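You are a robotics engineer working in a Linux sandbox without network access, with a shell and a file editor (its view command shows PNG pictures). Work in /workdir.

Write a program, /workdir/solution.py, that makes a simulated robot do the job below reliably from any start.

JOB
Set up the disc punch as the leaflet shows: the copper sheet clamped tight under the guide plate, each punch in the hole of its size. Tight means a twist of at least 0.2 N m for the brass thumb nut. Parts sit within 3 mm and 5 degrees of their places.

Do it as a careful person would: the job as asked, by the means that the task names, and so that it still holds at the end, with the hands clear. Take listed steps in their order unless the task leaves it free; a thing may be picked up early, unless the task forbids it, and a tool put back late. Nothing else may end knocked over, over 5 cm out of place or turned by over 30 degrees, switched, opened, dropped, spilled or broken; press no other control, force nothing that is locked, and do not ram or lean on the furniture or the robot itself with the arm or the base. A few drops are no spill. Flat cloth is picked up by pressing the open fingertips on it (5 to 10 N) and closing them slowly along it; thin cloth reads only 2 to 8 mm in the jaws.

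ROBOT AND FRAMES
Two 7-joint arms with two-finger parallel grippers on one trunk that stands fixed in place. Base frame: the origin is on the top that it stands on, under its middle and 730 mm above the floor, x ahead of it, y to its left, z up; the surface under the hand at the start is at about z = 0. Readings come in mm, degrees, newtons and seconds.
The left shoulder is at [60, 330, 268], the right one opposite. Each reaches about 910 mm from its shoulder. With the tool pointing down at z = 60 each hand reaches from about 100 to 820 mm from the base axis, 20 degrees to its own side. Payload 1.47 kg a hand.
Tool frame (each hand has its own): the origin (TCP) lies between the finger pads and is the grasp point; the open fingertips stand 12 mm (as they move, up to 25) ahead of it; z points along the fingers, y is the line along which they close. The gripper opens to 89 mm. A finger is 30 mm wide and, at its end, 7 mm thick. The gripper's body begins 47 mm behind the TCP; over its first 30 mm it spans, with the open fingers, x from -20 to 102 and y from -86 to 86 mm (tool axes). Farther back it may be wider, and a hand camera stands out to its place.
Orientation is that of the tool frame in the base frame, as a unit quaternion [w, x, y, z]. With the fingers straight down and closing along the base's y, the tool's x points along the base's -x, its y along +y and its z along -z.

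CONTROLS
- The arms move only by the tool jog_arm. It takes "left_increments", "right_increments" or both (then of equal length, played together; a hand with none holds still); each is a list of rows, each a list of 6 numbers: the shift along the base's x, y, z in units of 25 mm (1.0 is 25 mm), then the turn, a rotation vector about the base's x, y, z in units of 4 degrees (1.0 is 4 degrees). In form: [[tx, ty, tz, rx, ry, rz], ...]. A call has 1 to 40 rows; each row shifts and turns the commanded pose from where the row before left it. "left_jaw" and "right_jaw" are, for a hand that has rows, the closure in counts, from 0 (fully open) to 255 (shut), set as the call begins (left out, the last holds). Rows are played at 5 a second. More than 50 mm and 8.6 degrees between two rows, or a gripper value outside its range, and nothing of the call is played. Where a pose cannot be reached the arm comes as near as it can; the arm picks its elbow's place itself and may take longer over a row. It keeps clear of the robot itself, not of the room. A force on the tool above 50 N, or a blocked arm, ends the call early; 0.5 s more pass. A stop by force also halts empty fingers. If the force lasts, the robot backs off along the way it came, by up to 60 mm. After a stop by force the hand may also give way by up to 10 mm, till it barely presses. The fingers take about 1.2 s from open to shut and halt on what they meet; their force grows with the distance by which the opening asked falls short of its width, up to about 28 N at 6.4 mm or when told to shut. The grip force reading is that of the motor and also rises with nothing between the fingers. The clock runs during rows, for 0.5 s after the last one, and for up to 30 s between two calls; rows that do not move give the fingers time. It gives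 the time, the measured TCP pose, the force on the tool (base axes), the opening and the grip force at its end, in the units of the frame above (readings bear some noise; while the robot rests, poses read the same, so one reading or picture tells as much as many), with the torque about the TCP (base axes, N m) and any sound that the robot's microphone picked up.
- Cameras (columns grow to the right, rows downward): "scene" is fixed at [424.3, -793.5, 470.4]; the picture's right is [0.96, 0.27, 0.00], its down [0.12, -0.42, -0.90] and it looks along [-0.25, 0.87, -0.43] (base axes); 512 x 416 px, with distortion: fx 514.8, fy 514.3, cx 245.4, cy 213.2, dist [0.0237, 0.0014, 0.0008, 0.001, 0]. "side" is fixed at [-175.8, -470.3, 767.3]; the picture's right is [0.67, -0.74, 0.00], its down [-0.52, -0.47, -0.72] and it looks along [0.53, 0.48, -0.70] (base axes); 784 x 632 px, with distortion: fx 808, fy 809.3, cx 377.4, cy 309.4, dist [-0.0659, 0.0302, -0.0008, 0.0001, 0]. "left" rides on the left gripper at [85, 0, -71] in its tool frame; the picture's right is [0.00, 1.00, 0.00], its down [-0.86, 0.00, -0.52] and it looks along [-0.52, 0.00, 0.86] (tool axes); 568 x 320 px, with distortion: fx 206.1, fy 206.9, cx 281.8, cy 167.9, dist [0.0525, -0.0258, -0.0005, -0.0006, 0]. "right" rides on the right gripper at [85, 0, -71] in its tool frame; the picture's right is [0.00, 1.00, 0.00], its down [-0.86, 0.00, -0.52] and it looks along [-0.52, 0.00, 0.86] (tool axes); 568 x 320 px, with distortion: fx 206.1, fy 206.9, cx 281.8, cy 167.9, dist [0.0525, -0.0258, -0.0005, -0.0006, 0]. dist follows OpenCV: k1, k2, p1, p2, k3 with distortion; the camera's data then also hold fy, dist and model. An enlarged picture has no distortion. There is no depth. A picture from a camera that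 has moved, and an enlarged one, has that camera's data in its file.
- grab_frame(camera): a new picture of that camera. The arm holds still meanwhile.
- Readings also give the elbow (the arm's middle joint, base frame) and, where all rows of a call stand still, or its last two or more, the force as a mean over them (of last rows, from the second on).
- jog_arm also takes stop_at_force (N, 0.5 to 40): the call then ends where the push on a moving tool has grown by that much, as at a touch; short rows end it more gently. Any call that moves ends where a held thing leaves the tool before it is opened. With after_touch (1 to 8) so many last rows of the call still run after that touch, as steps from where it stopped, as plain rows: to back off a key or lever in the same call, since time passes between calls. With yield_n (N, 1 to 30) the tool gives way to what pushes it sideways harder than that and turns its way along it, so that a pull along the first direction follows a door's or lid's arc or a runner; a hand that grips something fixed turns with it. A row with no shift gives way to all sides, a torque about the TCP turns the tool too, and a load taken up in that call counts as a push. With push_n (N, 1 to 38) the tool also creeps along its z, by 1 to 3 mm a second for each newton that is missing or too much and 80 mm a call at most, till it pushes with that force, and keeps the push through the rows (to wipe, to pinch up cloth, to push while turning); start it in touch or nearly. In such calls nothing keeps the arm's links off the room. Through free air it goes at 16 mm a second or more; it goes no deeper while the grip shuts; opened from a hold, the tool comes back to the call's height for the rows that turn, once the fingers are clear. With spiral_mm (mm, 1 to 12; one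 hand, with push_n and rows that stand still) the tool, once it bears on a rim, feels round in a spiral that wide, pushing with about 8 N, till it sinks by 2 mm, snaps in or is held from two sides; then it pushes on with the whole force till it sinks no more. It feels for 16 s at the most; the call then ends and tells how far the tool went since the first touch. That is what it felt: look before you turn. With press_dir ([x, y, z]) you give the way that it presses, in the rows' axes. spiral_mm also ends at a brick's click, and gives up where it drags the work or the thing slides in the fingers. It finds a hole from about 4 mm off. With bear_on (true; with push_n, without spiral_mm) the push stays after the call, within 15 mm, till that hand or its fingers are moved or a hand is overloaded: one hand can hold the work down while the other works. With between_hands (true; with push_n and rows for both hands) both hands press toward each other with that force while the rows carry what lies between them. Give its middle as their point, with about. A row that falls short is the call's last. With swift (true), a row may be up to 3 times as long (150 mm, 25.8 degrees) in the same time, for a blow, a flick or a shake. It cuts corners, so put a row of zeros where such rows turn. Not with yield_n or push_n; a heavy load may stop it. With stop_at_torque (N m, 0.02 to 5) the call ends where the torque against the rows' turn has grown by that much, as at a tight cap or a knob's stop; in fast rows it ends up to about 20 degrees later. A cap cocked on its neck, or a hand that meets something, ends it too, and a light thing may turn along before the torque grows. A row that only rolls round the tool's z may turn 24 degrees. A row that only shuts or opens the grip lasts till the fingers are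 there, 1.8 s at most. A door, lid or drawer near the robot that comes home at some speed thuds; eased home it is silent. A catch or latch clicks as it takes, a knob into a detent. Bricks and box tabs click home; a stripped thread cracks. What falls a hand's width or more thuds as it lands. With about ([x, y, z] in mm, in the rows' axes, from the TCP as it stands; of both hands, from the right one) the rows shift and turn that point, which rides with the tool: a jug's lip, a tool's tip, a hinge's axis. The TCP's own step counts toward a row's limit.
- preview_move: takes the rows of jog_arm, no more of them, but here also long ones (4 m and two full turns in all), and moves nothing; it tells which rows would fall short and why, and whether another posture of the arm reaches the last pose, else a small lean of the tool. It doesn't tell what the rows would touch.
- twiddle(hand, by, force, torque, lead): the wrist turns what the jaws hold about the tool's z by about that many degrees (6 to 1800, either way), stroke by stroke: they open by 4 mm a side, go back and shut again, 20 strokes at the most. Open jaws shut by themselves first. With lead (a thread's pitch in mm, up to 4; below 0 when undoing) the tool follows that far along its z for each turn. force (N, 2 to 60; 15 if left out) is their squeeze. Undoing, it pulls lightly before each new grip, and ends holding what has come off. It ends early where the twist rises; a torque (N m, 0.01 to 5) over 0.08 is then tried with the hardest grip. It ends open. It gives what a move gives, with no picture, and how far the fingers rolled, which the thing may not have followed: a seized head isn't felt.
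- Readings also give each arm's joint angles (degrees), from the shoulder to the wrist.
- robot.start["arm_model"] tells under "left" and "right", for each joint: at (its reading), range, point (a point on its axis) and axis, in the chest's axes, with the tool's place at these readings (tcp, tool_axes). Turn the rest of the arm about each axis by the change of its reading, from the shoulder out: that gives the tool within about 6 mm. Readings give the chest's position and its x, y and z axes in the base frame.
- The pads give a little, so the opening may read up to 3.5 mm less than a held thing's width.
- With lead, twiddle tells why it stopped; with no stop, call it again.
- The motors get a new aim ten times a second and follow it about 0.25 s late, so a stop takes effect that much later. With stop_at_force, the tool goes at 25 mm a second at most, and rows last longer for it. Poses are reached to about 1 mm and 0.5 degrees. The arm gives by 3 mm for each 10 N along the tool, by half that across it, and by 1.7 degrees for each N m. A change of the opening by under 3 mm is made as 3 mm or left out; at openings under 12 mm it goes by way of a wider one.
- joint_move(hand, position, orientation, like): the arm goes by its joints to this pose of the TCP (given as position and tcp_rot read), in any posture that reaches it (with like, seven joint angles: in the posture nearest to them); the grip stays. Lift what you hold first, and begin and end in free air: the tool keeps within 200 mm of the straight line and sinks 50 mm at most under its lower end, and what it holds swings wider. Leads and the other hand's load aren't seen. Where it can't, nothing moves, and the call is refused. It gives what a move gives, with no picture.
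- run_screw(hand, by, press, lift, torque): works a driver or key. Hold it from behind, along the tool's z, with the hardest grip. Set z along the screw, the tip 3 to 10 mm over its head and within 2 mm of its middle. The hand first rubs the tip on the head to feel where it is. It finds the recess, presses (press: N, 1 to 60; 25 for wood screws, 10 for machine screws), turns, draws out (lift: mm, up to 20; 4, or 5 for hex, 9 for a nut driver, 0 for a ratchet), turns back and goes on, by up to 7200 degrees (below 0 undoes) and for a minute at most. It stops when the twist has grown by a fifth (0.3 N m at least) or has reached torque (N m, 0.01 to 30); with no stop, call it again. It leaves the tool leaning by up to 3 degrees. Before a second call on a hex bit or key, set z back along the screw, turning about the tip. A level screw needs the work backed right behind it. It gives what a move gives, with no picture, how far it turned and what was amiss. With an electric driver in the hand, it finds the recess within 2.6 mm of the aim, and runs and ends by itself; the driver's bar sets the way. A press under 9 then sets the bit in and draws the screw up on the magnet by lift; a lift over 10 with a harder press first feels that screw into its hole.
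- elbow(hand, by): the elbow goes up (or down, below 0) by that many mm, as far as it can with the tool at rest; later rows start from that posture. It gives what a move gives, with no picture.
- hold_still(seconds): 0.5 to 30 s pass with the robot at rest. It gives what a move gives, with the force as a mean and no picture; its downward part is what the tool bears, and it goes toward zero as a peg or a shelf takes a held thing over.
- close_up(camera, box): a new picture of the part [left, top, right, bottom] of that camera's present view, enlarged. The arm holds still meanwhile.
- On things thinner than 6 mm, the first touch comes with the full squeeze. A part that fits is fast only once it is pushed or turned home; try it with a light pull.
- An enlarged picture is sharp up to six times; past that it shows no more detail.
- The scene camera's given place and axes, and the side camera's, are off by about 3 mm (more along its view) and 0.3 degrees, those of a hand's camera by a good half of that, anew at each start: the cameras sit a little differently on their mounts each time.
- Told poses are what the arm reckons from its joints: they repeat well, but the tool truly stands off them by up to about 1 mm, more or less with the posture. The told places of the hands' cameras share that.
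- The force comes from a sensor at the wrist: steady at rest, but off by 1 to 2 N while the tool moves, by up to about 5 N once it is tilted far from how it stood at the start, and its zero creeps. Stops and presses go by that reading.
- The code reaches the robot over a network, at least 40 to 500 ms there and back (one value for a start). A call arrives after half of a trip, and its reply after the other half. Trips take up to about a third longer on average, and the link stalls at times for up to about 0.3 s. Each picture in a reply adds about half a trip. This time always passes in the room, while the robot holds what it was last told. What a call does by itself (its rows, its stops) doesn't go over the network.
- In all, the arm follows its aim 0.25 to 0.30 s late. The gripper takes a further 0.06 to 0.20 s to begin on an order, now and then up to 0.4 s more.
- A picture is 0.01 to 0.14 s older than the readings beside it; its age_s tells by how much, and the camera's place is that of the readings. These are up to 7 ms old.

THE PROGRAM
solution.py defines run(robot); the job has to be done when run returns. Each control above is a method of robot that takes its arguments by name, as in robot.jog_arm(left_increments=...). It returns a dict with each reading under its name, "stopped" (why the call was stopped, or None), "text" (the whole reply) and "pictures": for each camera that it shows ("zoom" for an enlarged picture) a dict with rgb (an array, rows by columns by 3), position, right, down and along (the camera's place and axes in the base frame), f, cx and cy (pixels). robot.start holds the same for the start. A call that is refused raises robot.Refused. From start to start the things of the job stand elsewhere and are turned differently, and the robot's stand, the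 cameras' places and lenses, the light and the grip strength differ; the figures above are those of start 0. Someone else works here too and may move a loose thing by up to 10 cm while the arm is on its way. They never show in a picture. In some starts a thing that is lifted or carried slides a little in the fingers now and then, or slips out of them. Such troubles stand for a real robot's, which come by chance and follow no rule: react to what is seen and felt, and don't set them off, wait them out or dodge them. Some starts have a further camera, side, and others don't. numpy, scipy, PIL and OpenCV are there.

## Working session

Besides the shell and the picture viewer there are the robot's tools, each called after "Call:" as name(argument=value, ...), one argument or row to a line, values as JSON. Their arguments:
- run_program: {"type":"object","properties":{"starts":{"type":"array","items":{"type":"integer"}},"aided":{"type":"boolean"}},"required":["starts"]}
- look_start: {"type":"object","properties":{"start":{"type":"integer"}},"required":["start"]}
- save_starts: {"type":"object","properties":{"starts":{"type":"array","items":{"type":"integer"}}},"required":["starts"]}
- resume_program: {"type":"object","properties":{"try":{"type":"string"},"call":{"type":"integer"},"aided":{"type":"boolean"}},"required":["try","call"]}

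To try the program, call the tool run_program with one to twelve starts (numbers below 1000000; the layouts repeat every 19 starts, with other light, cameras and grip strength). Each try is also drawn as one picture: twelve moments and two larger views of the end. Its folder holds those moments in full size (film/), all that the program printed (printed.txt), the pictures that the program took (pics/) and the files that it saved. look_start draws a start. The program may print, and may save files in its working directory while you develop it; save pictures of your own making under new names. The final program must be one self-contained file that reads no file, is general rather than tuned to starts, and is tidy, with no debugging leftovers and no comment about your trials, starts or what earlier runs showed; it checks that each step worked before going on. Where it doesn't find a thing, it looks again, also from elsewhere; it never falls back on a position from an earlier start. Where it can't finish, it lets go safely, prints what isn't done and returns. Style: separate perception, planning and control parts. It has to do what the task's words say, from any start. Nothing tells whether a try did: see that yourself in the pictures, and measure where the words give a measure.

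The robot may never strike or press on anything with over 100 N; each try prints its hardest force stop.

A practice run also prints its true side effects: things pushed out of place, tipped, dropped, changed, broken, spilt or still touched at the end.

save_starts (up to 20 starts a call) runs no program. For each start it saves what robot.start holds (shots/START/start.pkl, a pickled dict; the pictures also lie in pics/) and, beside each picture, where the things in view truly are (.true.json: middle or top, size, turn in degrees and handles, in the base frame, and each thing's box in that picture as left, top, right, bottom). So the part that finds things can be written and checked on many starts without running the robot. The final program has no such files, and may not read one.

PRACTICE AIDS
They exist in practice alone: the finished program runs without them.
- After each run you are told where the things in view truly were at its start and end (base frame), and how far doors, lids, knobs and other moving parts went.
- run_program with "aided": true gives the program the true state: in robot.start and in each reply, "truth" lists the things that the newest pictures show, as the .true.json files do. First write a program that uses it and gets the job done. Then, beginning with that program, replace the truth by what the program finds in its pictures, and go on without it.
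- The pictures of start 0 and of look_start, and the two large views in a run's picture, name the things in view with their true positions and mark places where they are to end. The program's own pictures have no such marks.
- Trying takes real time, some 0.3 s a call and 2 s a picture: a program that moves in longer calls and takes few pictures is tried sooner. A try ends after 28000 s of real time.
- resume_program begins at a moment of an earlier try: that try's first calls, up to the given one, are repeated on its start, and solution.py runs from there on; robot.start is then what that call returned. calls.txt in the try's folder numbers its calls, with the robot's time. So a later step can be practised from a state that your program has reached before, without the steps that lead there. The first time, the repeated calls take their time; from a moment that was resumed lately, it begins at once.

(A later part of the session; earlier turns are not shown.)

```bash
cd /workdir && cat src/30_find.py src/40_plan.py
```

```text
TABLE = Chart((-20, -520), (640, 340), 2.5)
WIDE_REACH = (6, 4, 3, 2, 1, 0.6)
SURE = 0.48  # the share of its outline that must show for a part to count as found


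def find_die(views):
    """The die has the guide plate's holes, but a dark base shows at both of its ends."""
    matches = find_pattern(TABLE, TABLE.merge(views, "pale", DIE.height),
                           stencil(DIE, 0, TABLE.step), DIE.height, range(0, 360, 5), 2)

    def base_shows(frame):
        ends = apply(frame, [(-90, 0, 0), (90, 0, 0)])
        return np.mean([Chart.around(end, 6, 2).merge(views, "black", DIE_BASE.height).mean()
                        for end in ends])

    frames = [frame for likeness, frame in matches if likeness > 0.65 and base_shows(frame) > 0.25]
    if not frames:
        return None
    return fitted(views, DIE, max(frames, key=base_shows), freedom(yaw=3), WIDE_REACH)


def find_leaflet(views, die):
    """The pose of the middle of the leaflet's foot, which stands behind the die."""
    expected = apply(die.pose, (0, 110, 0))
    chart = Chart.around(expected, np.array([90, 340]), 2.0)
    card = stencil(Slab("leaflet", LEAFLET_WIDTH, 40, 0), 20, chart.step)[:16]
    yaws = yaw_of(die.pose) + np.arange(-12, 12.1, 1.0)
    likeness, frame = find_pattern(chart, chart.merge(views, "pale", 0), card, 0, yaws, 1)[0]
    return frame @ pose((0, 5, 0)) if likeness > 0.4 else None


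def slab_guesses(views, shape, heights):
    """Rough poses at which the sheet or the guide plate may lie, likeliest first."""
    feature, margin, turn = ("copper", 10, 180) if shape is SHEET else ("pale", 0, 360)
    pattern = stencil(shape, margin, TABLE.step)
    guesses = [Part(shape, frame, likeness) for z in heights for likeness, frame in
               find_pattern(TABLE, TABLE.merge(views, feature, z), pattern, z, range(0, turn, 5), 2)]
    return ranked(guess for guess in guesses if guess.quality > 0.5)


def lump(shape):
    """The colour that marks a round part, and how far under its top the middle of that lies."""
    return ("brass", 4.0) if shape is NUT else ("black", Punch.cap / 2)


def kin(shape):
    return PUNCHES.values() if isinstance(shape, Punch) else (shape,)


def round_guesses(views, shape, heights, chart=TABLE):
    colour, depth = lump(shape)
    return [Part(shape, level(spot + depth * UP), strength)
            for strength, spot in find_spots(views, colour, chart, heights, 0.17)]


def identify_upright(views, guess, radii=(9, 9, 0)):
    """The upright part, of the guess's kind but of any size, that fits best near the guess."""
    views = [view for view in views if view.shows(guess.top)]
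    rough = ranked(searched(views, shape, guess.pose, radii, 1.5) for shape in kin(guess.shape))
    return best_of(fitted(views, part.shape, part.pose, freedom(z=3)) for part in rough[:3])


def attitudes(tilts):
    """Turns that tip an upright part by these angles, to all sides."""
    for tilt in tilts:
        count = max(1, round(20 * np.sin(np.radians(tilt))))
        yield from (pose(turn=tilt * direction(360 * k / count)) for k in range(count))


def identify_fallen(views, guess):
    """The round part, in any attitude, that fits best near the guess."""
    chart = Chart.around(guess.top, 42, 1.5)
    spots = round_guesses(views, guess.shape, np.arange(2, guess.top[2] + 30, 3.0), chart)
    spot = min(spots or [guess], key=lambda near: length(near.top - guess.top) / 100 - near.quality)
    depth = lump(guess.shape)[1] * UP
    tilts = (0, 25, 50, 70, 90, 115, 150, 180) if guess.shape is NUT else (0, 18, 36, 54, 72, 90, 108)
    rough = ranked(searched(views, guess.shape, pose(spot.top - depth) @ turn @ pose(depth), (4, 4, 6), 2)
                   for turn in attitudes(tilts))
    free = freedom(z=4, tilt=12, yaw=12)
    best = best_of(fitted(views, part.shape, part.pose, free, (3, 3, 2, 1.5, 1, 0.6)) for part in rough[:14])
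    return best_of(fitted(views, shape, best.pose, free) for shape in kin(guess.shape))


def identify_slab(views, guess):
    free = freedom(z=8, tilt=8, yaw=5)
    flat = fitted(views, guess.shape, guess.pose, free, WIDE_REACH)
    if flat.quality > 0.75:
        return flat
    rough = ranked(searched(views, guess.shape, guess.pose @ turn, (9, 9, 12), 3)
                   for turn in attitudes((0, 12, 24, 36)))
    return best_of([flat] + [fitted(views, part.shape, part.pose, free, WIDE_REACH) for part in rough[:8]])


def identify(views, guess):
    """The part that close views show at a guess, or None."""
    if isinstance(guess.shape, Slab):
        part = identify_slab(views, guess)
    else:
        part = identify_upright(views, Part(guess.shape, level(guess.top)), (6, 6, 3))
        if part.quality < SURE + 0.1 or abs(part.bottom - 2.5) > 5:
            part = best_of([part, identify_fallen(views, guess)])
    if tilt_of(part.pose) < (2 if isinstance(part.shape, Slab) else 7):
        upright = level(part.top, yaw_of(part.pose))
        part = fitted(views, part.shape, upright, freedom(z=2, yaw=1), (1.5, 1, 0.6))
    return part if part.quality > SURE else None


def follow_up(view, part):
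    """The part as one close view shows it, if it is still about where it was."""
    start = searched([view], part.shape, part.pose, (4, 4, 0), 1.0).pose
    return fitted([view], part.shape, start, freedom(xy=2, z=0.5, yaw=2), (1.5, 1, 0.6))


def grip_seen(view, shape, grip):
    """A held part's pose in the tool's frame. It can only have slid and turned between the pads."""
    views = [view.from_tool()]
    free = np.array([3, 0.3, 3, 0, 5, 0] + [0] * 6)
    kept = fitted(views, shape, grip, free * [0.3, 1, 0.2, 0, 0, 0, *[0] * 6], (1.2, 0.8, 0.5))
    pads = pose(20 * UP)
    rough = [searched(views, shape, pads @ pose(turn=(0, turn, 0)) @ inverse(pads) @ grip, (8, 0, 10), 1.0)
             for turn in range(-24, 25, 4)]
    slid = best_of(fitted(views, shape, part.pose, free, (1.5, 1, 0.6)) for part in ranked(rough)[:6])
    return slid if slid.quality > kept.quality + 0.08 else kept


# ======================================================================================
# Planning
# ======================================================================================

SHOULDERS = {"left": np.array([60.0, 330.0, 268.0]), "right": np.array([60.0, -330.0, 268.0])}
SIDES = {"left": 1, "right": -1}
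UPPER_ARM, FOREARM, WRIST_OFFSET, TOOL_LENGTH = 298.0, 351.0, 76.0, 247.0
FINGER_HALF_WIDTH, FULL_OPENING = 15.0, 88.8
PICK_HOVER, PLACE_HOVER = 55.0, 30.0
RELEASE_PLAY = 5.0


@dataclass
class Scene:
    """What is known of the table."""

    die: Part
    leaflet: np.ndarray
    holders: dict = field(default_factory=dict)
    loose: list = field(default_factory=list)
    fitted: list = field(default_factory=list)

    def note_holders(self):
        """The rest and the stand are known by the parts that they hold."""
        slabs = [part for part in self.loose if isinstance(part.shape, Slab)]
        if len(slabs) == 2 and REST not in self.holders:
            middle = (slabs[0].top + slabs[1].top) / 2
            self.holders[REST] = Part(REST, level((*middle[:2], REST.height), yaw_of(slabs[1].pose)))
        row = sorted((part.top for part in self.loose if part.shape.width < 15), key=lambda top: -top[1])
        if len(row) == 3 and length(row[2] - row[0]) < 80:
            frame = level((*row[1][:2], STAND.height), bearing(row[2] - row[0]))
            self.holders[STAND] = Part(STAND, frame @ pose((-18, 24, 0)))

    def surroundings(self):
        lean = np.degrees(np.arctan2(LEAFLET_DEPTH, LEAFLET_HEIGHT))
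        slope = np.hypot(LEAFLET_DEPTH, LEAFLET_HEIGHT)
        leaflet = self.leaflet @ pose(turn=(-lean, 0, 0)) @ pose((0, 100, slope / 2))
        wall = apply(self.leaflet, (0, LEAFLET_DEPTH, 0))[0]
        solids = [Solid(leaflet, (LEAFLET_WIDTH / 2 + 5, 103, slope / 2)),
                  Solid(pose((wall + 500, 0, 0)), (500, 2000, 2000)),
                  Solid(pose(), (50, 50, 120), round=True)]
        for shoulder in SHOULDERS.values():
            foot = pose(shoulder * [1, 1, 0])
            solids += [Solid(foot, (48, 48, 330), round=True), Solid(foot, (64, 64, 12), round=True)]
        return solids

    def things(self, without=None):
        base = Part(DIE_BASE, shifted(self.die.pose, (DIE_BASE.height - DIE.height) * UP))
        parts = [self.die, base, *self.holders.values(), *self.loose, *self.fitted]
        stud = np.array([STUD_WIDTH, STUD_WIDTH, STUD_HEIGHT]) / 2
        return ([part.solid for part in parts if part is not without]
                + [Solid(self.die.pose @ pose((*at, stud[2])), stud, round=True) for at in STUDS])

    def obstacles(self, without=None):
        return self.surroundings() + self.things(without)


@dataclass
class Load:
    """A part in the fingers, with its pose in the tool's frame."""

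    shape: object
    grip: np.ndarray

    @classmethod
    def taken(cls, part, tool):
        """Closing fingers centre a part and square it to their pads."""
        grip = inverse(tool) @ part.pose
        square = pose(origin(grip) * [1, 0, 1], (0, bearing(grip[[2, 0], 2]), 0))
        if isinstance(part.shape, Slab):
            square = square @ level((0, 0, 0), 90 * round(yaw_of(inverse(square) @ grip) / 90))
        return cls(part.shape, square)

    def at(self, tool):
        return Part(self.shape, tool @ self.grip)

    @property
    def points(self):
        solid = self.at(np.eye(4)).solid
        return apply(solid.pose, block(*zip(-solid.half, solid.half), spacing=8))


def finger_reach(opening):
    """How far the fingertips stand ahead of the TCP."""
    return np.interp(opening, [0, 8, 23, 33, 47, 61, 75, 89],
                     [24.2, 25.0, 25.3, 24.7, 23.3, 20.9, 17.3, 12.3])


def block(*ranges, spacing):
    """Points on the faces of a box."""
    axes = [np.linspace(low, high, int(np.ceil((high - low) / spacing)) + 1) for low, high in ranges]
    points = np.stack(np.meshgrid(*axes), axis=-1).reshape(-1, 3)
    return points[((points == points[0]) | (points == points[-1])).any(axis=1)]


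@cache
def gripper_points(opening):
    """Points on the gripper in the tool's frame, each with the room that it should be given."""
    tip, gap = finger_reach(opening), opening / 2
    pieces = [(block((-15, 15), (gap, gap + 7), (tip - 40, tip), spacing=5), 0),            # finger
              (block((-8, 8), (gap + 7, gap + 15), (tip - 40, tip - 12), spacing=5), 0),    # its rib
              (block((-18, 18), (gap, gap + 42), (-77, tip - 45), spacing=14), 5),          # links
              (block((-38, 38), (0, 60), (-150, -52), spacing=25), 8),                      # body
              (block((68, 112), (0, 18), (-108, -60), spacing=12), 7),                      # camera
              (block((-62, 80), (0, 25), (-155, -102), spacing=28), 10)]                    # its mount
    half = np.vstack([np.c_[points, np.full(len(points), room)] for points, room in pieces])
    return np.vstack([half, half * [1, -1, 1, 1]])


class Posture:
    """How an arm stands, with its elbow up, when the tool is at a pose."""

    def __init__(self, hand, tool):
        shoulder, axis = SHOULDERS[hand], tool[:3, 2]
        self.flange = origin(tool) - TOOL_LENGTH * axis
        self.elbow = shoulder + UPPER_ARM * UP
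        for _ in range(4):
            back = self.elbow - self.flange
            offset = unit(back - (back @ axis) * axis)
            self.wrist = self.flange + WRIST_OFFSET * offset
            out = self.wrist - shoulder
            self.stretch = length(out)
            cosine = (UPPER_ARM ** 2 + self.stretch ** 2 - FOREARM ** 2) / (2 * UPPER_ARM * self.stretch)
            rise = np.arctan2(out[2], length(out[:2])) + np.arccos(np.clip(cosine, -1, 1))
            self.elbow = shoulder + UPPER_ARM * (np.cos(rise) * direction(bearing(out)) + np.sin(rise) * UP)
        self.twist = bearing(-offset @ tool[:3, :2])
        forearm = self.wrist - self.elbow
        self.bend = bearing((forearm @ axis, -forearm @ offset))

    @property
    def possible(self):
        return 95 < self.stretch < 635 and abs(self.twist) < 162 and self.bend > 15

    @property
    def strain(self):
        return ((self.twist / 130) ** 4 + max(0, self.stretch - 450) / 100
                + max(0, 150 - self.stretch) / 40)

    @property
    def points(self):
        """The wrist and the forearm as balls."""
        centres = [self.flange, *np.linspace(self.wrist, (self.wrist + self.elbow) / 2, 3)]
        return np.c_[centres, np.full(4, 62.0)]


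def clearance(solids, tool, opening, load=None):
    """The least distance between the gripper, with what it holds, and the solids."""
    local = gripper_points(round(opening))
    if load:
        local = np.vstack([local, np.pad(load.points, ((0, 0), (0, 1)))])
    points, middle = apply(tool, local[:, :3]), apply(tool, (20, 0, -45))
    near = [solid for solid in solids if solid.distance(middle) < 190]
    return min(((solid.distance(points) - local[:, 3]).min() for solid in near), default=40.0)


def arm_is_clear(scene, posture):
    leaflet, wall = scene.surroundings()[:2]
    centres, radii = posture.points[:, :3], posture.points[:, 3]
    return (np.minimum.reduce([leaflet.distance(centres), wall.distance(centres), centres[:, 2] - 65])
            > radii).all()


def above(tool, rise):
    """The pose that lies higher by rise; beyond the first 25 mm a leaning tool also draws back."""
    return shifted(tool, rise * UP - np.clip(rise - 25, 0, 90) * tool[:3, 2] * [1, 1, 0])


def awkwardness(scene, solids, hand, tool, opening):
    """A cost for working at a pose; infinite where the arm can't be there."""
    postures = Posture(hand, tool), Posture(hand, above(tool, PICK_HOVER))
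    if not all(posture.possible and arm_is_clear(scene, posture) for posture in postures):
        return np.inf
    local = gripper_points(round(opening))
    body = local[local[:, 3] > 0]
    if (apply(tool, body[:, :3])[:, 2] < body[:, 3]).any():
        return np.inf
    room = clearance(solids, tool, opening)
    return postures[0].strain + 8 / (1 + min(room, 20)) if room > 0.5 else np.inf


def arm_coordinates(hand, tool):
    """Reach and swing about the shoulder, height, the heading relative to the swing, pitch, roll."""
    offset = origin(tool) - SHOULDERS[hand]
    heading, pitch, roll = tool_angles(tool)
    swing = bearing(offset)
    return np.array([length(offset[:2]), swing, tool[2, 3], (heading - swing) % 360, pitch, roll])


def arm_pose(hand, reach, swing, height, turn=180.0, pitch=0.0, roll=0.0):
    at = SHOULDERS[hand] * [1, 1, 0] + reach * direction(swing) + height * UP
    return tool_pose(at, swing + turn, pitch, roll)


def sweep(hand, start, end, tuck=0.0):
    """Poses between two sets of arm coordinates. The wrist never passes its stop on the way."""
    change = np.abs(np.array(end) - start)
    way = length([change[0], np.radians(change[1]) * max(start[0], end[0]), change[2]])
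    count = int(max(way + tuck, 3 * change[3:].max()) / 22) + 2
    rows = np.linspace(start, end, count)
    bulge = min(max(0, 260 - (start[0] + end[0]) / 2), way / 3) - tuck
    rows[:, 0] += bulge * np.sin(np.linspace(0, np.pi, count))
    return [arm_pose(hand, *row) for row in rows]


def plan_route(scene, hand, start, goal, opening, load):
    """The lowest clear way from one pose to another, or None."""
    solids = scene.obstacles()
    lowest = max(min(start[2, 3], goal[2, 3]), 0 if load else 135)
    for tuck, height in itertools.product((0, 90), lowest + np.array([0, 15, 30, 50, 80, 130, 220])):
        ends = [above(tool, max(0, height - tool[2, 3])) for tool in (start, goal)]
        poses = sweep(hand, *(arm_coordinates(hand, tool) for tool in ends), tuck)
        postures = [Posture(hand, tool) for tool in poses]
        if (np.abs(np.diff([posture.twist for posture in postures])) > 90).any():
            continue
        if all(arm_is_clear(scene, posture) and clearance(solids, tool, opening, load) > 9
               for tool, posture in zip(poses[1:-1], postures[1:-1])):
            return poses + [goal]
    return None


def grip_pose(point, low, width, heading, pitch, aside=0.0):
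    """The pose with the pads on the vertical through a point and their lowest corner at height low."""
    tool, tip = tool_pose((0, 0, 0), heading, pitch), finger_reach(width)
    corner = -FINGER_HALF_WIDTH * np.sign(pitch)
    contact = apply(tool, (corner * min(1, abs(pitch) / 55) + aside, 0, tip))
    return shifted(tool, (*(np.array(point[:2]) - contact[:2]), low - apply(tool, (corner, 0, tip))[2]))


def grasps(part, pitch):
    """Ways to take a part, as (cost, tool poses that all hold it alike)."""
    shape = part.shape
    if isinstance(shape, Slab):
        bites = (9.3,) if shape is PLATE else (4.5, 1.0)
        for bite, heading in itertools.product(bites, (90, -90)):
            if bite <= max(part.top[2], 1.0):
                yield 5 / bite, [part.pose @ grip_pose((0, 0), -bite, shape.width, heading, pitch)]
    elif 8 < tilt_of(part.pose) < 172:
        point = apply(part.pose, -(NUT.head / 2 if shape is NUT else 18) * UP)
        low = max(point[2] - (9 if tilt_of(part.pose) > 45 else 4), part.bottom + 0.5)
        for heading in bearing(part.pose[:, 2]) + np.array([0, 180]):
            yield 0, [grip_pose(point, low, shape.width, heading, pitch)]
    else:
        if shape is NUT:
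            styles = [(0, part.bottom + (4.5 if tilt_of(part.pose) < 90 and abs(pitch) < 20 else 2), 0)]
        else:
            top = part.bottom + shape.height
            styles = [(24 / bite + abs(aside) / 10, top - bite, aside)
                      for bite in (20, 12) for aside in ((0, -7, 7) if shape.width < 18 else (0,))]
        for cost, low, aside in styles:
            yield cost, [grip_pose(part.top, low, shape.width, heading, pitch, aside)
                         for heading in range(0, 360, 15)]


def placements(scene, hand, load, target, spins, without=None):
    """The tool poses that put a load at a pose turned by one of the spins: (cost, pose), best first."""
    solids, found = scene.obstacles(without), []
    for spin in spins:
        tool = level(origin(target), spin) @ shifted(target, -origin(target)) @ inverse(load.grip)
        if tool[2, 2] < -0.45:
            found.append((awkwardness(scene, solids, hand, tool, load.shape.width + RELEASE_PLAY), tool))
    return sorted((item for item in found if item[0] < np.inf), key=lambda item: item[0])


def free_spots(scene, hand, without=None):
    """Places on the table with much room about them, best first."""
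    spots = np.array([(x, y, 8.0) for x in range(170, 431, 20) for y in range(-330, 191, 20)])
    room = np.min([solid.distance(spots) for solid in scene.obstacles(without)], axis=0)
    reach = length((spots - SHOULDERS[hand])[:, :2])
    order = np.argsort(np.abs(reach - 370) / 12 - np.minimum(room, 105))
    kept = []
    for index in order[(reach[order] > 240) & (reach[order] < 560)]:
        if all(length(spots[index] - spot) > 50 for spot, _ in kept):
            kept.append((spots[index], room[index]))
    return kept[:5]


def set_downs(scene, hand, load, lying, without=None):
    """Tool poses that leave a load on a free spot, upright or else on its side."""
    shape = load.shape
    for spot, room in free_spots(scene, hand, without):
        if room < length(load.at(np.eye(4)).solid.half) + 3:
            continue
        if not lying:
            targets = [(level((*spot[:2], shape.height)), range(0, 360, 15))]
        else:
            # Its top points sideways and outwards, from where the tool can lean over it.
            swing = bearing(spot - SHOULDERS[hand])
            targets = [(level((*spot[:2], shape.width / 2), swing + turn + 90 - side)
                        @ pose(turn=(0, side, 0)) @ pose(shape.height / 2 * UP), (0,))
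                       for turn in (70, -70, 90, -90) for side in (90, -90)]
        for target, spins in targets:
            yield from (tool for _, tool in placements(scene, hand, load, target, spins, without)[:3])


def onward_cost(scene, hand, part, tool, seat):
    """What it takes to bring a part to its seat once it is held like this."""
    load = Load.taken(part, tool)
    if tilt_of(part.pose) < 45 or not isinstance(part.shape, Punch):
        direct = placements(scene, hand, load, seat, symmetries(part.shape), part)
        if direct:
            return direct[0][0]
    lean = abs(bearing((-load.grip[2, 2], load.grip[0, 2])))
    if lean < 58 and next(set_downs(scene, hand, load, False, part), None) is not None:
        return 12 + lean / 10
    return 30 + abs(lean - 90) / 10 if lean < 148 else np.inf


def plan_picks(scene, part, seat):
    """(hand, tool pose, opening) for taking a part, best first."""
    solids = scene.obstacles(part)
    if tilt_of(part.pose) < 8 or isinstance(part.shape, Slab):
        tiers = (0,), (-15, 15, -25, 25), (-35, 40)
    else:
        tiers = ((0, -15, 15, -35, 30, 45, 55),)
    for pitches, play in itertools.product(tiers, (18, 6)):
        options = {hand: [] for hand in SHOULDERS}
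        for hand, pitch in itertools.product(SHOULDERS, pitches):
            for cost, tools in grasps(part, pitch):
                costs = np.array([awkwardness(scene, solids, hand, tool, part.shape.width + play)
                                  for tool in tools])
                if costs.min() < np.inf:
                    costs += cost + abs(pitch) / 10 + onward_cost(scene, hand, part, tools[0], seat)
                    options[hand] += [(costs[i], hand, tools[i]) for i in np.argsort(costs)[:4]]
        shortlist = [option for each in options.values()
                     for option in sorted(each, key=lambda option: option[0])[:5 * len(pitches)]]
        for cost, hand, tool in sorted(shortlist, key=lambda option: option[0]):
            if cost < np.inf:
                yield hand, tool, part.shape.width + play


def lookout(hand, x, y, height):
    """A pose high over the table with the camera over (x, y), looking to the hand's own side."""
    side = SIDES[hand]
    coordinates = arm_coordinates(hand, tool_pose((x, y + 85 * side, height), 90 * side))
    coordinates[0] = np.clip(coordinates[0], 250, 620)
    return arm_pose(hand, *coordinates)


def survey_stations(hand, attempt):
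    """Poses from which a hand sees its half of the table; each attempt has other ones."""
    first, last = (150, -170) if hand == "left" else (-380, 20)
    near, far, slide = ((250, 400, 0), (400, 190, 40), (330, 410, -40))[attempt % 3]
    rows = np.arange(first, last - SIDES[hand], -80 * SIDES[hand]) + slide * SIDES[hand]
    return [lookout(hand, x, y, 330) for x, y in zip(itertools.cycle((near, far)), rows)]


def inspection_stations(hand, point):
    """Three poses that show a point from well apart."""
    x, back = np.clip(point[0], 250, 340), -SIDES[hand]
    if abs(point[1] - SHOULDERS[hand][1]) < 220:
        x = 350
    return [lookout(hand, x + dx, point[1] + back * dy, 290)
            for dx, dy in ((-70, 40), (70, 40), (0, 190))]
```

```bash
cd /workdir && cat src/50_arm.py src/60_job.py; cat dev/harness.py dev/build.sh dev/t_common.py
```

```text
# ======================================================================================
# Control
# ======================================================================================


class Setback(Exception):
    """A step didn't work; a new look at the table and another go may mend it."""


class Unfinished(Exception):
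    """The job can't be carried on."""


class Arm:
    """One arm with its gripper and camera."""

    def __init__(self, robot, hand):
        self.robot, self.hand = robot, hand
        self.camera = HandCamera()
        self.load, self.least_opening = None, 0.0
        self.park = arm_pose(hand, 300, 50 * SIDES[hand], 350)
        self.read(robot.start)

    def read(self, reply):
        """Takes in the readings of a reply and gives the reason for its stop, if any."""
        w, x, y, z = reply[f"{self.hand}_tcp_rot"]
        turn = Rotation.from_quat([x, y, z, w]).as_rotvec(degrees=True)
        self.tool = pose(reply[f"{self.hand}_position"], turn)
        self.opening = reply[f"{self.hand}_gripper_width"]
        self.twist = SIDES[self.hand] * reply[f"{self.hand}_joint angles"][6]
        self.elbow = np.array(reply[f"{self.hand}_elbow"])
        stop = reply["stopped"] or ""
        if self.load and ("left the tool" in stop or self.opening < self.least_opening):
            name, self.load = self.load.shape.name, None
            raise Setback(f"the {name} left the fingers")
        return stop

    def rows(self, poses, step=np.inf, turn=np.inf):
        rows = []
        for start, end in zip([self.tool, *poses], poses):
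            shift, spin = origin(end) - origin(start), turn_of(end @ inverse(start))
            count = int(max(length(shift) / step, length(spin) / turn)) + 1
            rows += [(np.r_[shift / 25, spin / 4] / count).tolist()] * count
        return rows

    def jog(self, poses, step=30.0, rest=0, opening=None, **options):
        """Moves through poses, then rests for so many rows. Gives the reason for a stop, if any."""
        if opening is not None:
            options[f"{self.hand}_jaw"] = int(np.clip(round(255 * (1 - opening / FULL_OPENING)), 0, 255))
        rows = self.rows(poses, step, 8.0) + [[0.0] * 6] * rest
        for first in range(0, len(rows), 40):
            options[f"{self.hand}_increments"] = rows[first:first + 40]
            stop = self.read(self.robot.jog_arm(**options))
            if stop:
                return stop
        return ""

    def move(self, poses, **options):
        stop = self.jog(poses, **options)
        if stop or length(origin(self.tool) - origin(poses[-1])) > 6:
            raise Setback(f"the {self.hand} hand didn't get where it should: {stop or 'it fell short'}")

    def reaches(self, poses):
        rows = self.rows(poses[-3::-4][::-1] + poses[-2:])
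        return "fall short" not in self.robot.preview_move(**{f"{self.hand}_increments": rows})["text"]

    def settle(self, goal):
        """Creeps up on a pose as closely as the motors allow."""
        for _ in range(4):
            self.move([goal], step=8, rest=1)
            if length((origin(self.tool) - origin(goal))[:2]) < 0.3:
                return

    def touch(self, goal, force, step=1.2):
        """Goes slowly to a pose, or as far as the first touch. Tells whether it touched."""
        return bool(self.jog([goal], step=step, stop_at_force=force))

    def rise(self, height, step=12.0):
        self.move([above(self.tool, min(height, 25)), above(self.tool, height)], step=step)

    def set_opening(self, opening):
        self.jog([], rest=2 + int(abs(opening - self.opening) / 14), opening=opening)

    def grip(self, load):
        """Closes the fingers: on the thin sheet only lightly, on all else with full force."""
        width = load.shape.width
        self.set_opening(width - 2.4 if load.shape is SHEET else 0)
        if not -1.7 < self.opening - width < 1.2:
            found = self.opening
            self.set_opening(max(found, width) + RELEASE_PLAY)
            raise Setback(f"the fingers closed to {found:.1f} mm, which isn't the {load.shape.name}")
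        self.load, self.least_opening = load, width - (2.0 if load.shape is SHEET else 4.0)

    def release(self):
        opening, self.load = self.load.shape.width + RELEASE_PLAY, None
        self.jog([], rest=4, opening=opening)

    def screw(self, **limit):
        """Turns the nut between the fingers clockwise. Gives the reason for a stop, if any."""
        return self.read(self.robot.twiddle(hand=self.hand, by=1800, lead=THREAD_LEAD, **limit))

    def unwind(self):
        """Brings the wrist to the middle of its range."""
        self.move([self.tool @ level((0, 0, 0), turn) for turn in np.linspace(0, self.twist, 4)[1:]])

    def stand_by(self):
        """From wherever it starts, draws in above the table and then swings to its parking pose."""
        start = arm_coordinates(self.hand, self.tool)
        start[3] += 360 * round((180 + self.twist - start[3]) / 360)
        end = arm_coordinates(self.hand, self.park)
        drawn_in = np.array([end[0], start[1], end[2], start[3], 0, 0])
        self.move(sweep(self.hand, start, drawn_in) + sweep(self.hand, drawn_in, end), opening=FULL_OPENING)
        self.square_up()

    def square_up(self):
        """At the parking pose, takes the posture with the elbow straight up."""
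        x, y, z, w = Rotation.from_matrix(self.park[:3, :3]).as_quat().tolist()
        self.read(self.robot.joint_move(hand=self.hand, position=origin(self.park).tolist(),
                                        orientation=[w, x, y, z], like=[-50, -30, 0, 125, 0, 85, 0]))

    def raise_elbow(self):
        sag = Posture(self.hand, self.tool).elbow[2] - self.elbow[2]
        if sag > 30:
            self.read(self.robot.elbow(hand=self.hand, by=float(sag)))

    def view(self, box):
        picture = self.robot.close_up(camera=self.hand, box=box)["pictures"]["zoom"]
        tool = self.tool.copy()
        axes = np.array([picture["right"], picture["down"], picture["along"]]).T
        tool[:3, :3] = axes @ HandCamera.NOMINAL[:3, :3].T
        return View(picture, self.camera, tool)

    def look(self, point, radius):
        return self.view(self.camera.box_around(self.tool, point, radius))

    def look_over_table(self):
        """From a lookout, the strip of the table that the fingers don't hide."""
        middle = HandCamera.CENTRE[0] + 0.6 * SIDES[self.hand] * (self.tool[0, 3] - 300)
        return self.view([int(middle) - 178, 0, int(middle) + 178, 200])


@dataclass(frozen=True)
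class Step:
    """A part, and where the middle of its top comes when it is put on, in the die's frame."""

    shape: object
    place: tuple


CLAMPED = SHEET.height + PLATE.height
NUT_TRAVEL = 7.5
STEPS = (Step(SHEET, (0, 0, SHEET.height)),
         Step(PLATE, (0, 0, CLAMPED)),
         *(Step(NUT, (*at, CLAMPED + NUT.height + NUT_TRAVEL)) for at in STUDS),
         *(Step(PUNCHES[size], (*at, CLAMPED - PLATE.height + Punch.height)) for size, at in HOLES.items()))
NUT_STEPS = tuple(step for step in STEPS if step.shape is NUT)
TIGHTENING_TORQUES = (0.3, 0.27, 0.24)
SETBACKS_ALLOWED = 14


def field_of_view(shape):
    return shape.length / 2 + 20 if isinstance(shape, Slab) else shape.height / 2 + 28


class Job:
    def __init__(self, robot):
        self.arms = {hand: Arm(robot, hand) for hand in SHOULDERS}
        self.arm = self.arms["left"]
        self.scene = None
        self.die_seen_by = {}
        self.done = {}
        self.tight = False
        self.scenery = []

    # ---- Getting about

    def use(self, hand):
        """Makes a hand the working one; the other waits at its parking pose."""
        if hand != self.arm.hand:
            self.withdraw()
            self.arm = self.arms[hand]

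    def withdraw(self):
        if length(origin(self.arm.tool) - origin(self.arm.park)) > 20:
            if not self.travel(self.arm.park):
                raise Unfinished(f"the {self.arm.hand} arm finds no way out")
            self.arm.square_up()

    def travel(self, goal, then=(), opening=None):
        """Goes to a pose if that, and the poses to come after it, can be reached."""
        arm = self.arm
        arm.raise_elbow()
        if self.scene:
            widest = max(arm.opening, opening or 0)
            route = plan_route(self.scene, arm.hand, arm.tool, goal, widest, arm.load)
        else:
            route = sweep(arm.hand, arm_coordinates(arm.hand, arm.tool), arm_coordinates(arm.hand, goal))
        if not route or not arm.reaches([*route, *then]):
            return False
        arm.move(route, rest=1, opening=opening)
        return True

    def both_hands(self):
        for hand in sorted(self.arms, key=lambda hand: hand != self.arm.hand):
            self.use(hand)
            yield hand

    # ---- Looking

    def survey(self, attempt):
        return [self.arm.look_over_table() for hand in self.both_hands()
                for station in survey_stations(hand, attempt)
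                if self.travel(station, opening=FULL_OPENING)]

    def get_bearings(self):
        for arm in self.arms.values():
            arm.stand_by()
        for attempt in range(3):
            views = self.survey(attempt)
            die = find_die(views)
            leaflet = find_leaflet(views, die) if die else None
            if leaflet is not None:
                break
        else:
            raise Unfinished("the die and its leaflet can't be found")
        self.scene = Scene(die, leaflet)
        for _ in self.both_hands():
            self.calibrate()
        self.count_parts(views)

    def calibrate(self):
        """Finds the die, and how the hand's camera truly sits, from views on three sides."""
        arm, die, views = self.arm, self.scene.die, []
        swing = bearing(die.top - SHOULDERS[arm.hand])
        for turn in sorted((60, 180, 300), key=lambda turn: abs(turn - 180 - 3 * arm.twist)):
            if self.travel(tool_pose(die.top + 25 * direction(swing + turn) + 125 * UP, swing + turn)):
                views.append(arm.look(die.top, 80))
        start = np.mean([searched([view], DIE, die.pose, (9, 9, 0), 1.5).pose for view in views], axis=0)
        frame, error = fit(views, DIE.outline, start, freedom(yaw=2, mount=2), (7, *WIDE_REACH))
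        arm.camera.mount = arm.camera.mount @ error
        if len(views) < 2 or agreement(views, DIE.outline, frame) < 0.6:
            raise Unfinished(f"the {arm.hand} camera doesn't show the die clearly")
        self.die_seen_by[arm.hand] = die.pose = frame

    def inspect(self, guess):
        """Looks closely at a guess from three sides. Gives the part that is there, or None."""
        if abs(guess.top[1] + 70) > 110:
            self.use("left" if guess.top[1] > 0 else "right")
        radius = field_of_view(guess.shape) + 10
        views = [self.arm.look(guess.top, radius) for station in inspection_stations(self.arm.hand, guess.top)
                 if self.travel(station, opening=FULL_OPENING)]
        return identify(views, guess) if len(views) > 1 else None

    def missing(self):
        wanted = Counter(step.shape for step in STEPS if step not in self.done)
        return wanted - Counter(part.shape for part in self.scene.loose)

    def is_new(self, part):
        """Whether a find is neither part of the surroundings nor something known already."""
        known = [self.scene.die, *self.scene.loose, *self.scene.fitted]
        if isinstance(part.shape, Slab):
            twins = [other for other in known if other.shape in (part.shape, DIE if part.shape is PLATE else None)]
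            taken = any(length(other.top - part.top) < 7 for other in twins)
        else:
            taken = any(other.solid.distance(part.top) < 3 for other in known if other.shape in kin(part.shape))
        return not taken and all(solid.distance(part.top) > 6 for solid in self.scene.surroundings())

    def count_parts(self, views):
        """Lists the loose parts that a survey shows, and looks closer for those that it lacks."""
        scene = self.scene
        scene.loose = []
        for shape in (SHEET, PLATE):
            if shape in self.missing():
                guesses = slab_guesses(views, shape, [REST.height + shape.height])
                scene.loose += [guess for guess in guesses if guess.quality > 0.8 and self.is_new(guess)][:1]
        for shape, heights in ((NUT, [13]), (PUNCHES[16], [53, 58])):
            guesses = [guess for guess in round_guesses(views, shape, heights) if self.is_new(guess)]
            for part in ranked(identify_upright(views, guess) for guess in guesses[:45]):
                if part.quality > SURE and part.shape in self.missing() and self.is_new(part):
                    scene.loose.append(part)
        scene.note_holders()
        for shape in list(self.missing()):
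            for guess in itertools.islice(filter(self.is_new, self.suspects(views, shape)), 5):
                if shape not in self.missing():
                    break
                part = self.inspect(guess)
                if part and self.is_new(part):
                    scene.loose.append(part)
                else:
                    self.scenery.append(guess.top)
        if not self.missing() and not self.scenery:
            self.scenery = [guess.top for shape in (NUT, PUNCHES[16])
                            for guess in self.suspects(views, shape) if self.is_new(guess)]

    def suspects(self, views, shape):
        """Places where a part may lie that has fallen: those that are new and in the open first."""
        if isinstance(shape, Slab):
            return slab_guesses(views, shape, shape.height + np.arange(0, 50, 9))
        solids = self.scene.obstacles()

        def doubt(guess):
            old = any(length((guess.top - spot) * [1, 1, 0.4]) < 12 for spot in self.scenery)
            buried = min(solid.distance(guess.top - lump(shape)[1] * UP) for solid in solids) < 2
            far = max(0, length(guess.top - self.scene.die.top) - 250)
            return 0.4 * old + 0.2 * buried + far / 600 - guess.quality

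        return sorted(round_guesses(views, shape, np.arange(3, 100, 5.0)), key=doubt)

    def locate(self, shape, look_afresh):
        """The loose part of a shape, as it lies now."""
        for attempt in range(0 if look_afresh else -1, 3):
            if attempt >= 0:
                self.count_parts(self.survey(attempt))
            guesses = [part for part in self.scene.loose if part.shape == shape]
            if guesses:
                guess = min(guesses, key=lambda part: length(part.top - self.scene.die.top))
                part = self.inspect(guess)
                self.scene.loose.remove(guess)
                if part:
                    self.scene.loose.append(part)
                    if part.shape == shape:
                        return part
        raise Unfinished(f"the {shape.name} can't be found")

    # ---- Handling

    def seat(self, step):
        return self.die_seen_by[self.arm.hand] @ pose(step.place)

    def is_seated(self, part, step):
        offset = inverse(self.seat(step)) @ part.pose
        turned = min(abs(wrapped(yaw_of(offset) - spin)) for spin in symmetries(part.shape))
        sunk = NUT_TRAVEL if part.shape is NUT else 0
        return (length(origin(offset)[:2]) < 2.2 and -2.5 - sunk < offset[2, 3] < 2.5
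                and tilt_of(offset) < 4 and (turned < 3 or not isinstance(part.shape, Slab)))

    def pick(self, part, step):
        for hand, grasp, opening in itertools.islice(plan_picks(self.scene, part, self.seat(step)), 60):
            self.use(hand)
            if self.travel(above(grasp, PICK_HOVER), [above(grasp, 25), grasp], opening):
                break
        else:
            raise Unfinished(f"neither hand can get at the {part.shape.name}")
        arm = self.arm
        seen = follow_up(arm.look(part.middle, field_of_view(part.shape) - 12), part)
        if seen.quality < SURE - 0.08:
            raise Setback(f"the {part.shape.name} is no longer where it was")
        if isinstance(part.shape, Slab) or tilt_of(part.pose) > 45:
            grasp = seen.pose @ inverse(part.pose) @ grasp
        else:
            grasp = shifted(grasp, seen.top - part.top)
        arm.settle(shifted(grasp, 28 * UP))
        arm.touch(grasp, force=4, step=2.5)
        if arm.tool[2, 3] > grasp[2, 3] + 3:
            raise Setback(f"the fingers met something on their way round the {part.shape.name}")
        arm.grip(Load.taken(seen, arm.tool))
        self.scene.loose.remove(part)
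        arm.rise(PLACE_HOVER, step=8)

    def check_grip(self):
        """Sees how the load lies in the fingers now. Tells whether it has slid."""
        arm, load = self.arm, self.arm.load
        view = arm.look(load.at(arm.tool).middle, field_of_view(load.shape) - 14)
        seen = grip_seen(view, load.shape, load.grip)
        change, load.grip = inverse(load.grip) @ seen.pose, shifted(seen.pose, (0, -seen.pose[1, 3], 0))
        return length(origin(change)) > 2.5 or length(turn_of(change)) > 2

    def bring(self, choices):
        """Carries the load over the first tool pose in reach. Gives that pose, or None."""
        arm = self.arm
        for _ in range(4):
            for tool in itertools.islice(choices(), 12):
                rise = PLACE_HOVER + (10 if isinstance(arm.load.shape, Slab) else 0)
                if self.travel(shifted(tool, rise * UP), [tool]):
                    break
            else:
                return None
            target = tool @ arm.load.grip
            if not self.check_grip():
                break
        return target @ inverse(arm.load.grip)

    def set_down(self):
        """Leaves the load on a free spot of the table, upright if the grip allows it."""
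        arm = self.arm
        tool = self.bring(lambda: itertools.chain(*(
            itertools.islice(set_downs(self.scene, arm.hand, arm.load, lying), 6) for lying in (False, True))))
        if tool is None:
            raise Unfinished(f"there is no room to put the {arm.load.shape.name} down")
        arm.move([shifted(tool, 12 * UP)], step=8)
        arm.touch(shifted(tool, -8 * UP), force=3)
        self.scene.loose.append(arm.load.at(arm.tool))
        arm.release()
        arm.rise(PICK_HOVER)

    def lower_into_seat(self, tool):
        """Lowers the load to a tool pose, feeling for the hole or stud. Tells whether it got there."""
        arm, shape = self.arm, self.arm.load.shape
        entry = STUD_HEIGHT if isinstance(shape, Slab) else PLATE.height
        arm.settle(shifted(tool, (entry + 6) * UP))
        arm.touch(shifted(arm.tool, (tool[2, 3] - arm.tool[2, 3] - 4) * UP), force=3 if shape is SHEET else 7)
        for _ in range(2):
            if arm.tool[2, 3] - tool[2, 3] < (5 if shape is SHEET else 2.2):
                return True
            if shape is not SHEET:
                arm.jog([], rest=3, push_n=10, spiral_mm=4, press_dir=[0, 0, -1])
        return arm.tool[2, 3] - tool[2, 3] < entry - 5

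    def put_on(self, step):
        """Puts the load in its place. Tells whether this grip allowed it."""
        arm = self.arm

        def choices():
            return (tool for _, tool in
                    placements(self.scene, arm.hand, arm.load, self.seat(step), symmetries(step.shape)))

        for _ in range(3):
            tool = self.bring(choices)
            if tool is None:
                return False
            if self.lower_into_seat(tool):
                arm.release()
                arm.rise(PICK_HOVER)
                return True
            arm.move([shifted(arm.tool, 20 * UP)], step=5)
        return False

    def look_at_seat(self, step, expected):
        """The part as it sits near an expected pose, or None if it isn't properly in its place."""
        guess = Part(step.shape, expected)
        view = self.arm.look(guess.middle, field_of_view(step.shape) - 12)
        part = fitted([view], step.shape, expected, freedom(xy=1, z=2, yaw=2), (2.5, 2, 1, 0.6))
        return part if part.quality > 0.3 and self.is_seated(part, step) else None

    def install(self, step, look_afresh):
        for _ in range(6):
            part = self.locate(step.shape, look_afresh)
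            look_afresh = False
            if self.is_seated(part, step):
                self.scene.loose.remove(part)
                break
            self.pick(part, step)
            if self.put_on(step):
                part = self.look_at_seat(step, self.seat(step))
                if not part:
                    raise Setback(f"the {step.shape.name} doesn't show in its place")
                break
            self.set_down()
        else:
            raise Setback(f"no grip on the {step.shape.name} lets it be put in its place")
        self.done[step] = part
        self.scene.fitted.append(part)

    # ---- The nuts

    def turn_nut(self, step, **limit):
        """Turns a nut till the twist rises. Gives the reason for the stop and the nut's height."""
        arm, nut = self.arm, self.done[step]
        top = np.r_[origin(self.seat(step))[:2], nut.top[2]]
        grasp = grip_pose(top, top[2] - 12.5, NUT.width, bearing(SHOULDERS[arm.hand] - top), 0)
        if not self.travel(above(grasp, 25), [grasp], NUT.width + 12):
            raise Setback("the nut on the stud is out of reach")
        arm.settle(above(grasp, 16))
        if arm.touch(shifted(arm.tool, -16 * UP), force=5, step=2.5):
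            raise Setback("the fingers met something beside the nut")
        stop = next(filter(None, (arm.screw(**limit) for _ in range(1 if limit else 5))), "")
        arm.set_opening(NUT.width + 12)
        arm.rise(PICK_HOVER)
        arm.unwind()
        seen = self.look_at_seat(step, shifted(self.seat(step), -NUT_TRAVEL * UP))
        if seen:
            nut.pose = seen.pose
        return stop, bool(seen) and nut.top[2] < self.seat(step)[2, 3] - NUT_TRAVEL + 1.5

    def tighten(self):
        """Runs both nuts down onto the plate, then tightens them in turn and the first once more."""
        for step in NUT_STEPS:
            if not any(self.turn_nut(step)[1] for _ in range(3)):
                raise Setback("a nut doesn't run down its stud")
        for step in (*NUT_STEPS, NUT_STEPS[0]):
            results = (self.turn_nut(step, torque=torque) for torque in TIGHTENING_TORQUES)
            if not any(down and "torque asked for" in stop for stop, down in results):
                raise Setback("a nut doesn't get tight")
        self.tight = True

    # ---- The whole job

    def work(self):
        self.get_bearings()
        for setbacks in range(SETBACKS_ALLOWED):
            try:
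                look_afresh = setbacks > 0
                for step in STEPS:
                    if isinstance(step.shape, Punch) and not self.tight:
                        self.tighten()
                    if step not in self.done:
                        self.install(step, look_afresh)
                        look_afresh = False
                return
            except Setback as setback:
                print(f"Setback: {setback}.")
                self.free_hand()
        raise Unfinished("there were too many setbacks")

    def free_hand(self):
        self.arm.jog([above(self.arm.tool, 25), above(self.arm.tool, PICK_HOVER)], step=8)
        if self.arm.load:
            self.set_down()

    def left_to_do(self):
        return ([f"put on the {step.shape.name}" for step in STEPS if step not in self.done]
                + ([] if self.tight else ["tighten the nuts"]))


def run(robot):
    job = Job(robot)
    try:
        job.work()
        job.withdraw()
        print("The disc punch is set up.")
    except (Setback, Unfinished, robot.Refused) as reason:
        print(f"Stopped, since {reason}. Not done: {', '.join(job.left_to_do())}.")


# ---------------- development harness ----------------
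import pickle as _pk, time as _tm, traceback as _tb
np.set_printoptions(precision=1, suppress=True, linewidth=200)
_L = dict(t=0, truth=None, calls=0, views=[], events=[], job=None)
def _P(p): return 'None' if p is None else f"{p.shape.name} {p.top} yaw{yaw_of(p.pose):.1f} tilt{tilt_of(p.pose):.1f} q{p.quality:.2f}"
def _T(T): return f"{origin(T)} h{tool_angles(T)[0]:.0f} p{tool_angles(T)[1]:.0f}"
def _say(*a): print(f"[{_L['calls']}|{_L['t']:.0f}]", *a, flush=True)
def _truth(shape, near):
    key = {10:'ten m',12:'twelve',14:'fourteen',16:'sixteen',19:'nineteen',22:'twenty-two',25:'twenty-five'}.get(shape.width) if isinstance(shape,Punch) else shape.name
    ts = [t for t in (_L['truth'] or []) if key in t['name']]
    return min(ts, key=lambda t: length(near - t['centre'])) if ts else None
def _err(p):
    t = p and _truth(p.shape, p.middle)
    return f"err{p.middle - t['centre']} ttilt{t.get('tilt',0)}" if t else ''
class _Robot:
    def __init__(s, r): s._r = r; s.start = r.start; s.Refused = r.Refused
    def __getattr__(s, n):
        f = getattr(s._r, n)
        def g(**k):
            r = f(**k); _L['calls'] += 1; _L['t'] = r.get('time', _L['t']); _L['truth'] = r.get('truth', _L['truth']); _L['last'] = r
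            if n == 'preview_move' and 'fall short' in r['text']: _say('  preview', r['text'][r['text'].index('fall short'):][10:130])
            if n in ('twiddle','elbow') or 'spiral_mm' in k:
                h = _L['job'].arm.hand
                _say(' ', n, {a:b for a,b in k.items() if a in('torque','spiral_mm')}, r[h+'_position'], (r['stopped'] or '')[:90], r.get('fingers rolled',''), r.get(f'the {h} tool went since the first touch',''))
            snd = [l for l in r['text'].split('\n') if 'sound' in l or 'heard' in l]
            if snd: _say('  SOUND', snd)
            return r
        return g
def _wrap(owner, name, show):
    f = owner[name] if isinstance(owner, dict) else getattr(owner, name)
    def g(*a, **k):
        r = f(*a, **k); m = show(r, *a, **k)
        if m: _say(name, m)
        return r
    owner.__setitem__(name, g) if isinstance(owner, dict) else setattr(owner, name, g)
def _keep(r, v, picture, camera, tool):
    v.n = len(_L['views']); _L['views'].append(dict(rgb=cv2.imencode('.png',picture['rgb'])[1], f=picture['f'], cx=picture['cx'], cy=picture['cy'], tool=tool, hand=_L['job'].arm.hand, truth=_L['truth'], call=_L['calls']))
def _ev(kind, views, shape, frame, r):
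    _L['events'].append((kind, [v.n for v in views], shape.name, frame.copy(), r and (r.shape.name, r.pose.copy(), r.quality)))
    return f"#{len(_L['events'])-1} "
_G = globals()
_wrap(View, '__init__', _keep)
_wrap(_G, 'identify', lambda r, vs, g: _ev('identify', vs, g.shape, g.pose, r) + f"{g.top} -> {_P(r)} {_err(r)}")
_wrap(_G, 'follow_up', lambda r, v, p: _ev('follow', [v], p.shape, p.pose, r) + f"d{r.top - p.top} q{r.quality:.2f} {_err(r)}")
_wrap(_G, 'grip_seen', lambda r, v, s, g: _ev('grip', [v], s, g, r) + f"{origin(g)} d{r.top - origin(g)} turn{turn_of(r.pose @ inverse(g))[1]:.1f} q{r.quality:.2f} {_err(Part(s, v.tool @ r.pose))}")
_wrap(Job, 'calibrate', lambda r, j: f"{j.arm.hand} {_P(j.scene.die)} mount{origin(j.arm.camera.mount) - origin(HandCamera.NOMINAL)}")
_wrap(Job, 'count_parts', lambda r, j, vs: _ev('survey', vs, DIE, j.scene.die.pose, None) + ' '.join(f"{p.shape.name[:5]}:{p.quality:.2f}" for p in j.scene.loose) + f" missing {[s.name for s in j.missing()]}")
class _V: n = property(lambda s: len(_L['views']) - 1)
_wrap(Job, 'look_at_seat', lambda r, j, s, e: _ev('seat', [_V()], s.shape, e, r) + (f"d{r.top - origin(e)} q{r.quality:.2f}" if r else 'NONE') + ' exp' + _err(Part(s.shape, e)))
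_wrap(Arm, 'grip', lambda r, a, l, **k: f"{a.hand} {l.shape.name} {_T(a.tool)} w{a.opening} f{_L['last'][a.hand+'_grip_force']}")
_wrap(Job, 'lower_into_seat', lambda r, j, t: f"{r} {_T(j.arm.tool)} off{origin(j.arm.tool) - origin(t)}")
_wrap(Job, 'set_down', lambda r, j: _P(j.scene.loose[-1]))
_wrap(Job, '__init__', lambda r, j, robot: _L.update(job=j))
_run = run
def run(robot):
    try: _run(_Robot(robot))
    except Exception: _tb.print_exc()
    j = _L['job']
    _pk.dump(dict(views=_L['views'], events=_L['events'], mounts={h: a.camera.mount for h, a in j.arms.items()}, leaflet=j.scene and j.scene.leaflet), open('log.pkl', 'wb'))
    print(f"cpu {_tm.process_time():.0f}s")
import builtins as _b
_out = open('trace.txt', 'w')
def print(*a, **k):
    _b.print(*a, file=_out, flush=True)
    if not k: _b.print(f"[{_L['calls']}]", *a)
cd /workdir; cat src/*.py "$@" > solution.py; python -m py_compile solution.py && wc -l solution.py
import sys,pickle,glob,time
for f in sorted(glob.glob('/workdir/src/[0-4]*.py')): exec(compile(open(f).read(),f,'exec'))
np.set_printoptions(precision=2,suppress=True,linewidth=200)
NAMES={'ten':10,'twelve':12,'fourteen':14,'sixteen':16,'nineteen':19,'twenty-two':22,'twenty-five':25}
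def draw(view,parts,s=1):
    im=np.clip(view.rgb,0,255).astype('u1').copy()
    if s!=1: im=cv2.resize(im,None,fx=s,fy=s)
    for p in parts:
        rows=p.shape.outline(apply(inverse(p.pose),origin(view.pose)))
        for u,v in (view.project(apply(p.pose,rows[:,:3]))+.5)*s-.5: cv2.circle(im,(int(round(u)),int(round(v))),0,(0,255,0),2 if s>=1 else 1)
    return im
def save(ims,cols,name='v/a.png'):
    ims=list(ims); ims+=[ims[0]*0]*(-len(ims)%cols)
    cv2.imwrite(name,np.vstack([np.hstack(ims[i:i+cols]) for i in range(0,len(ims),cols)])[...,::-1])
```

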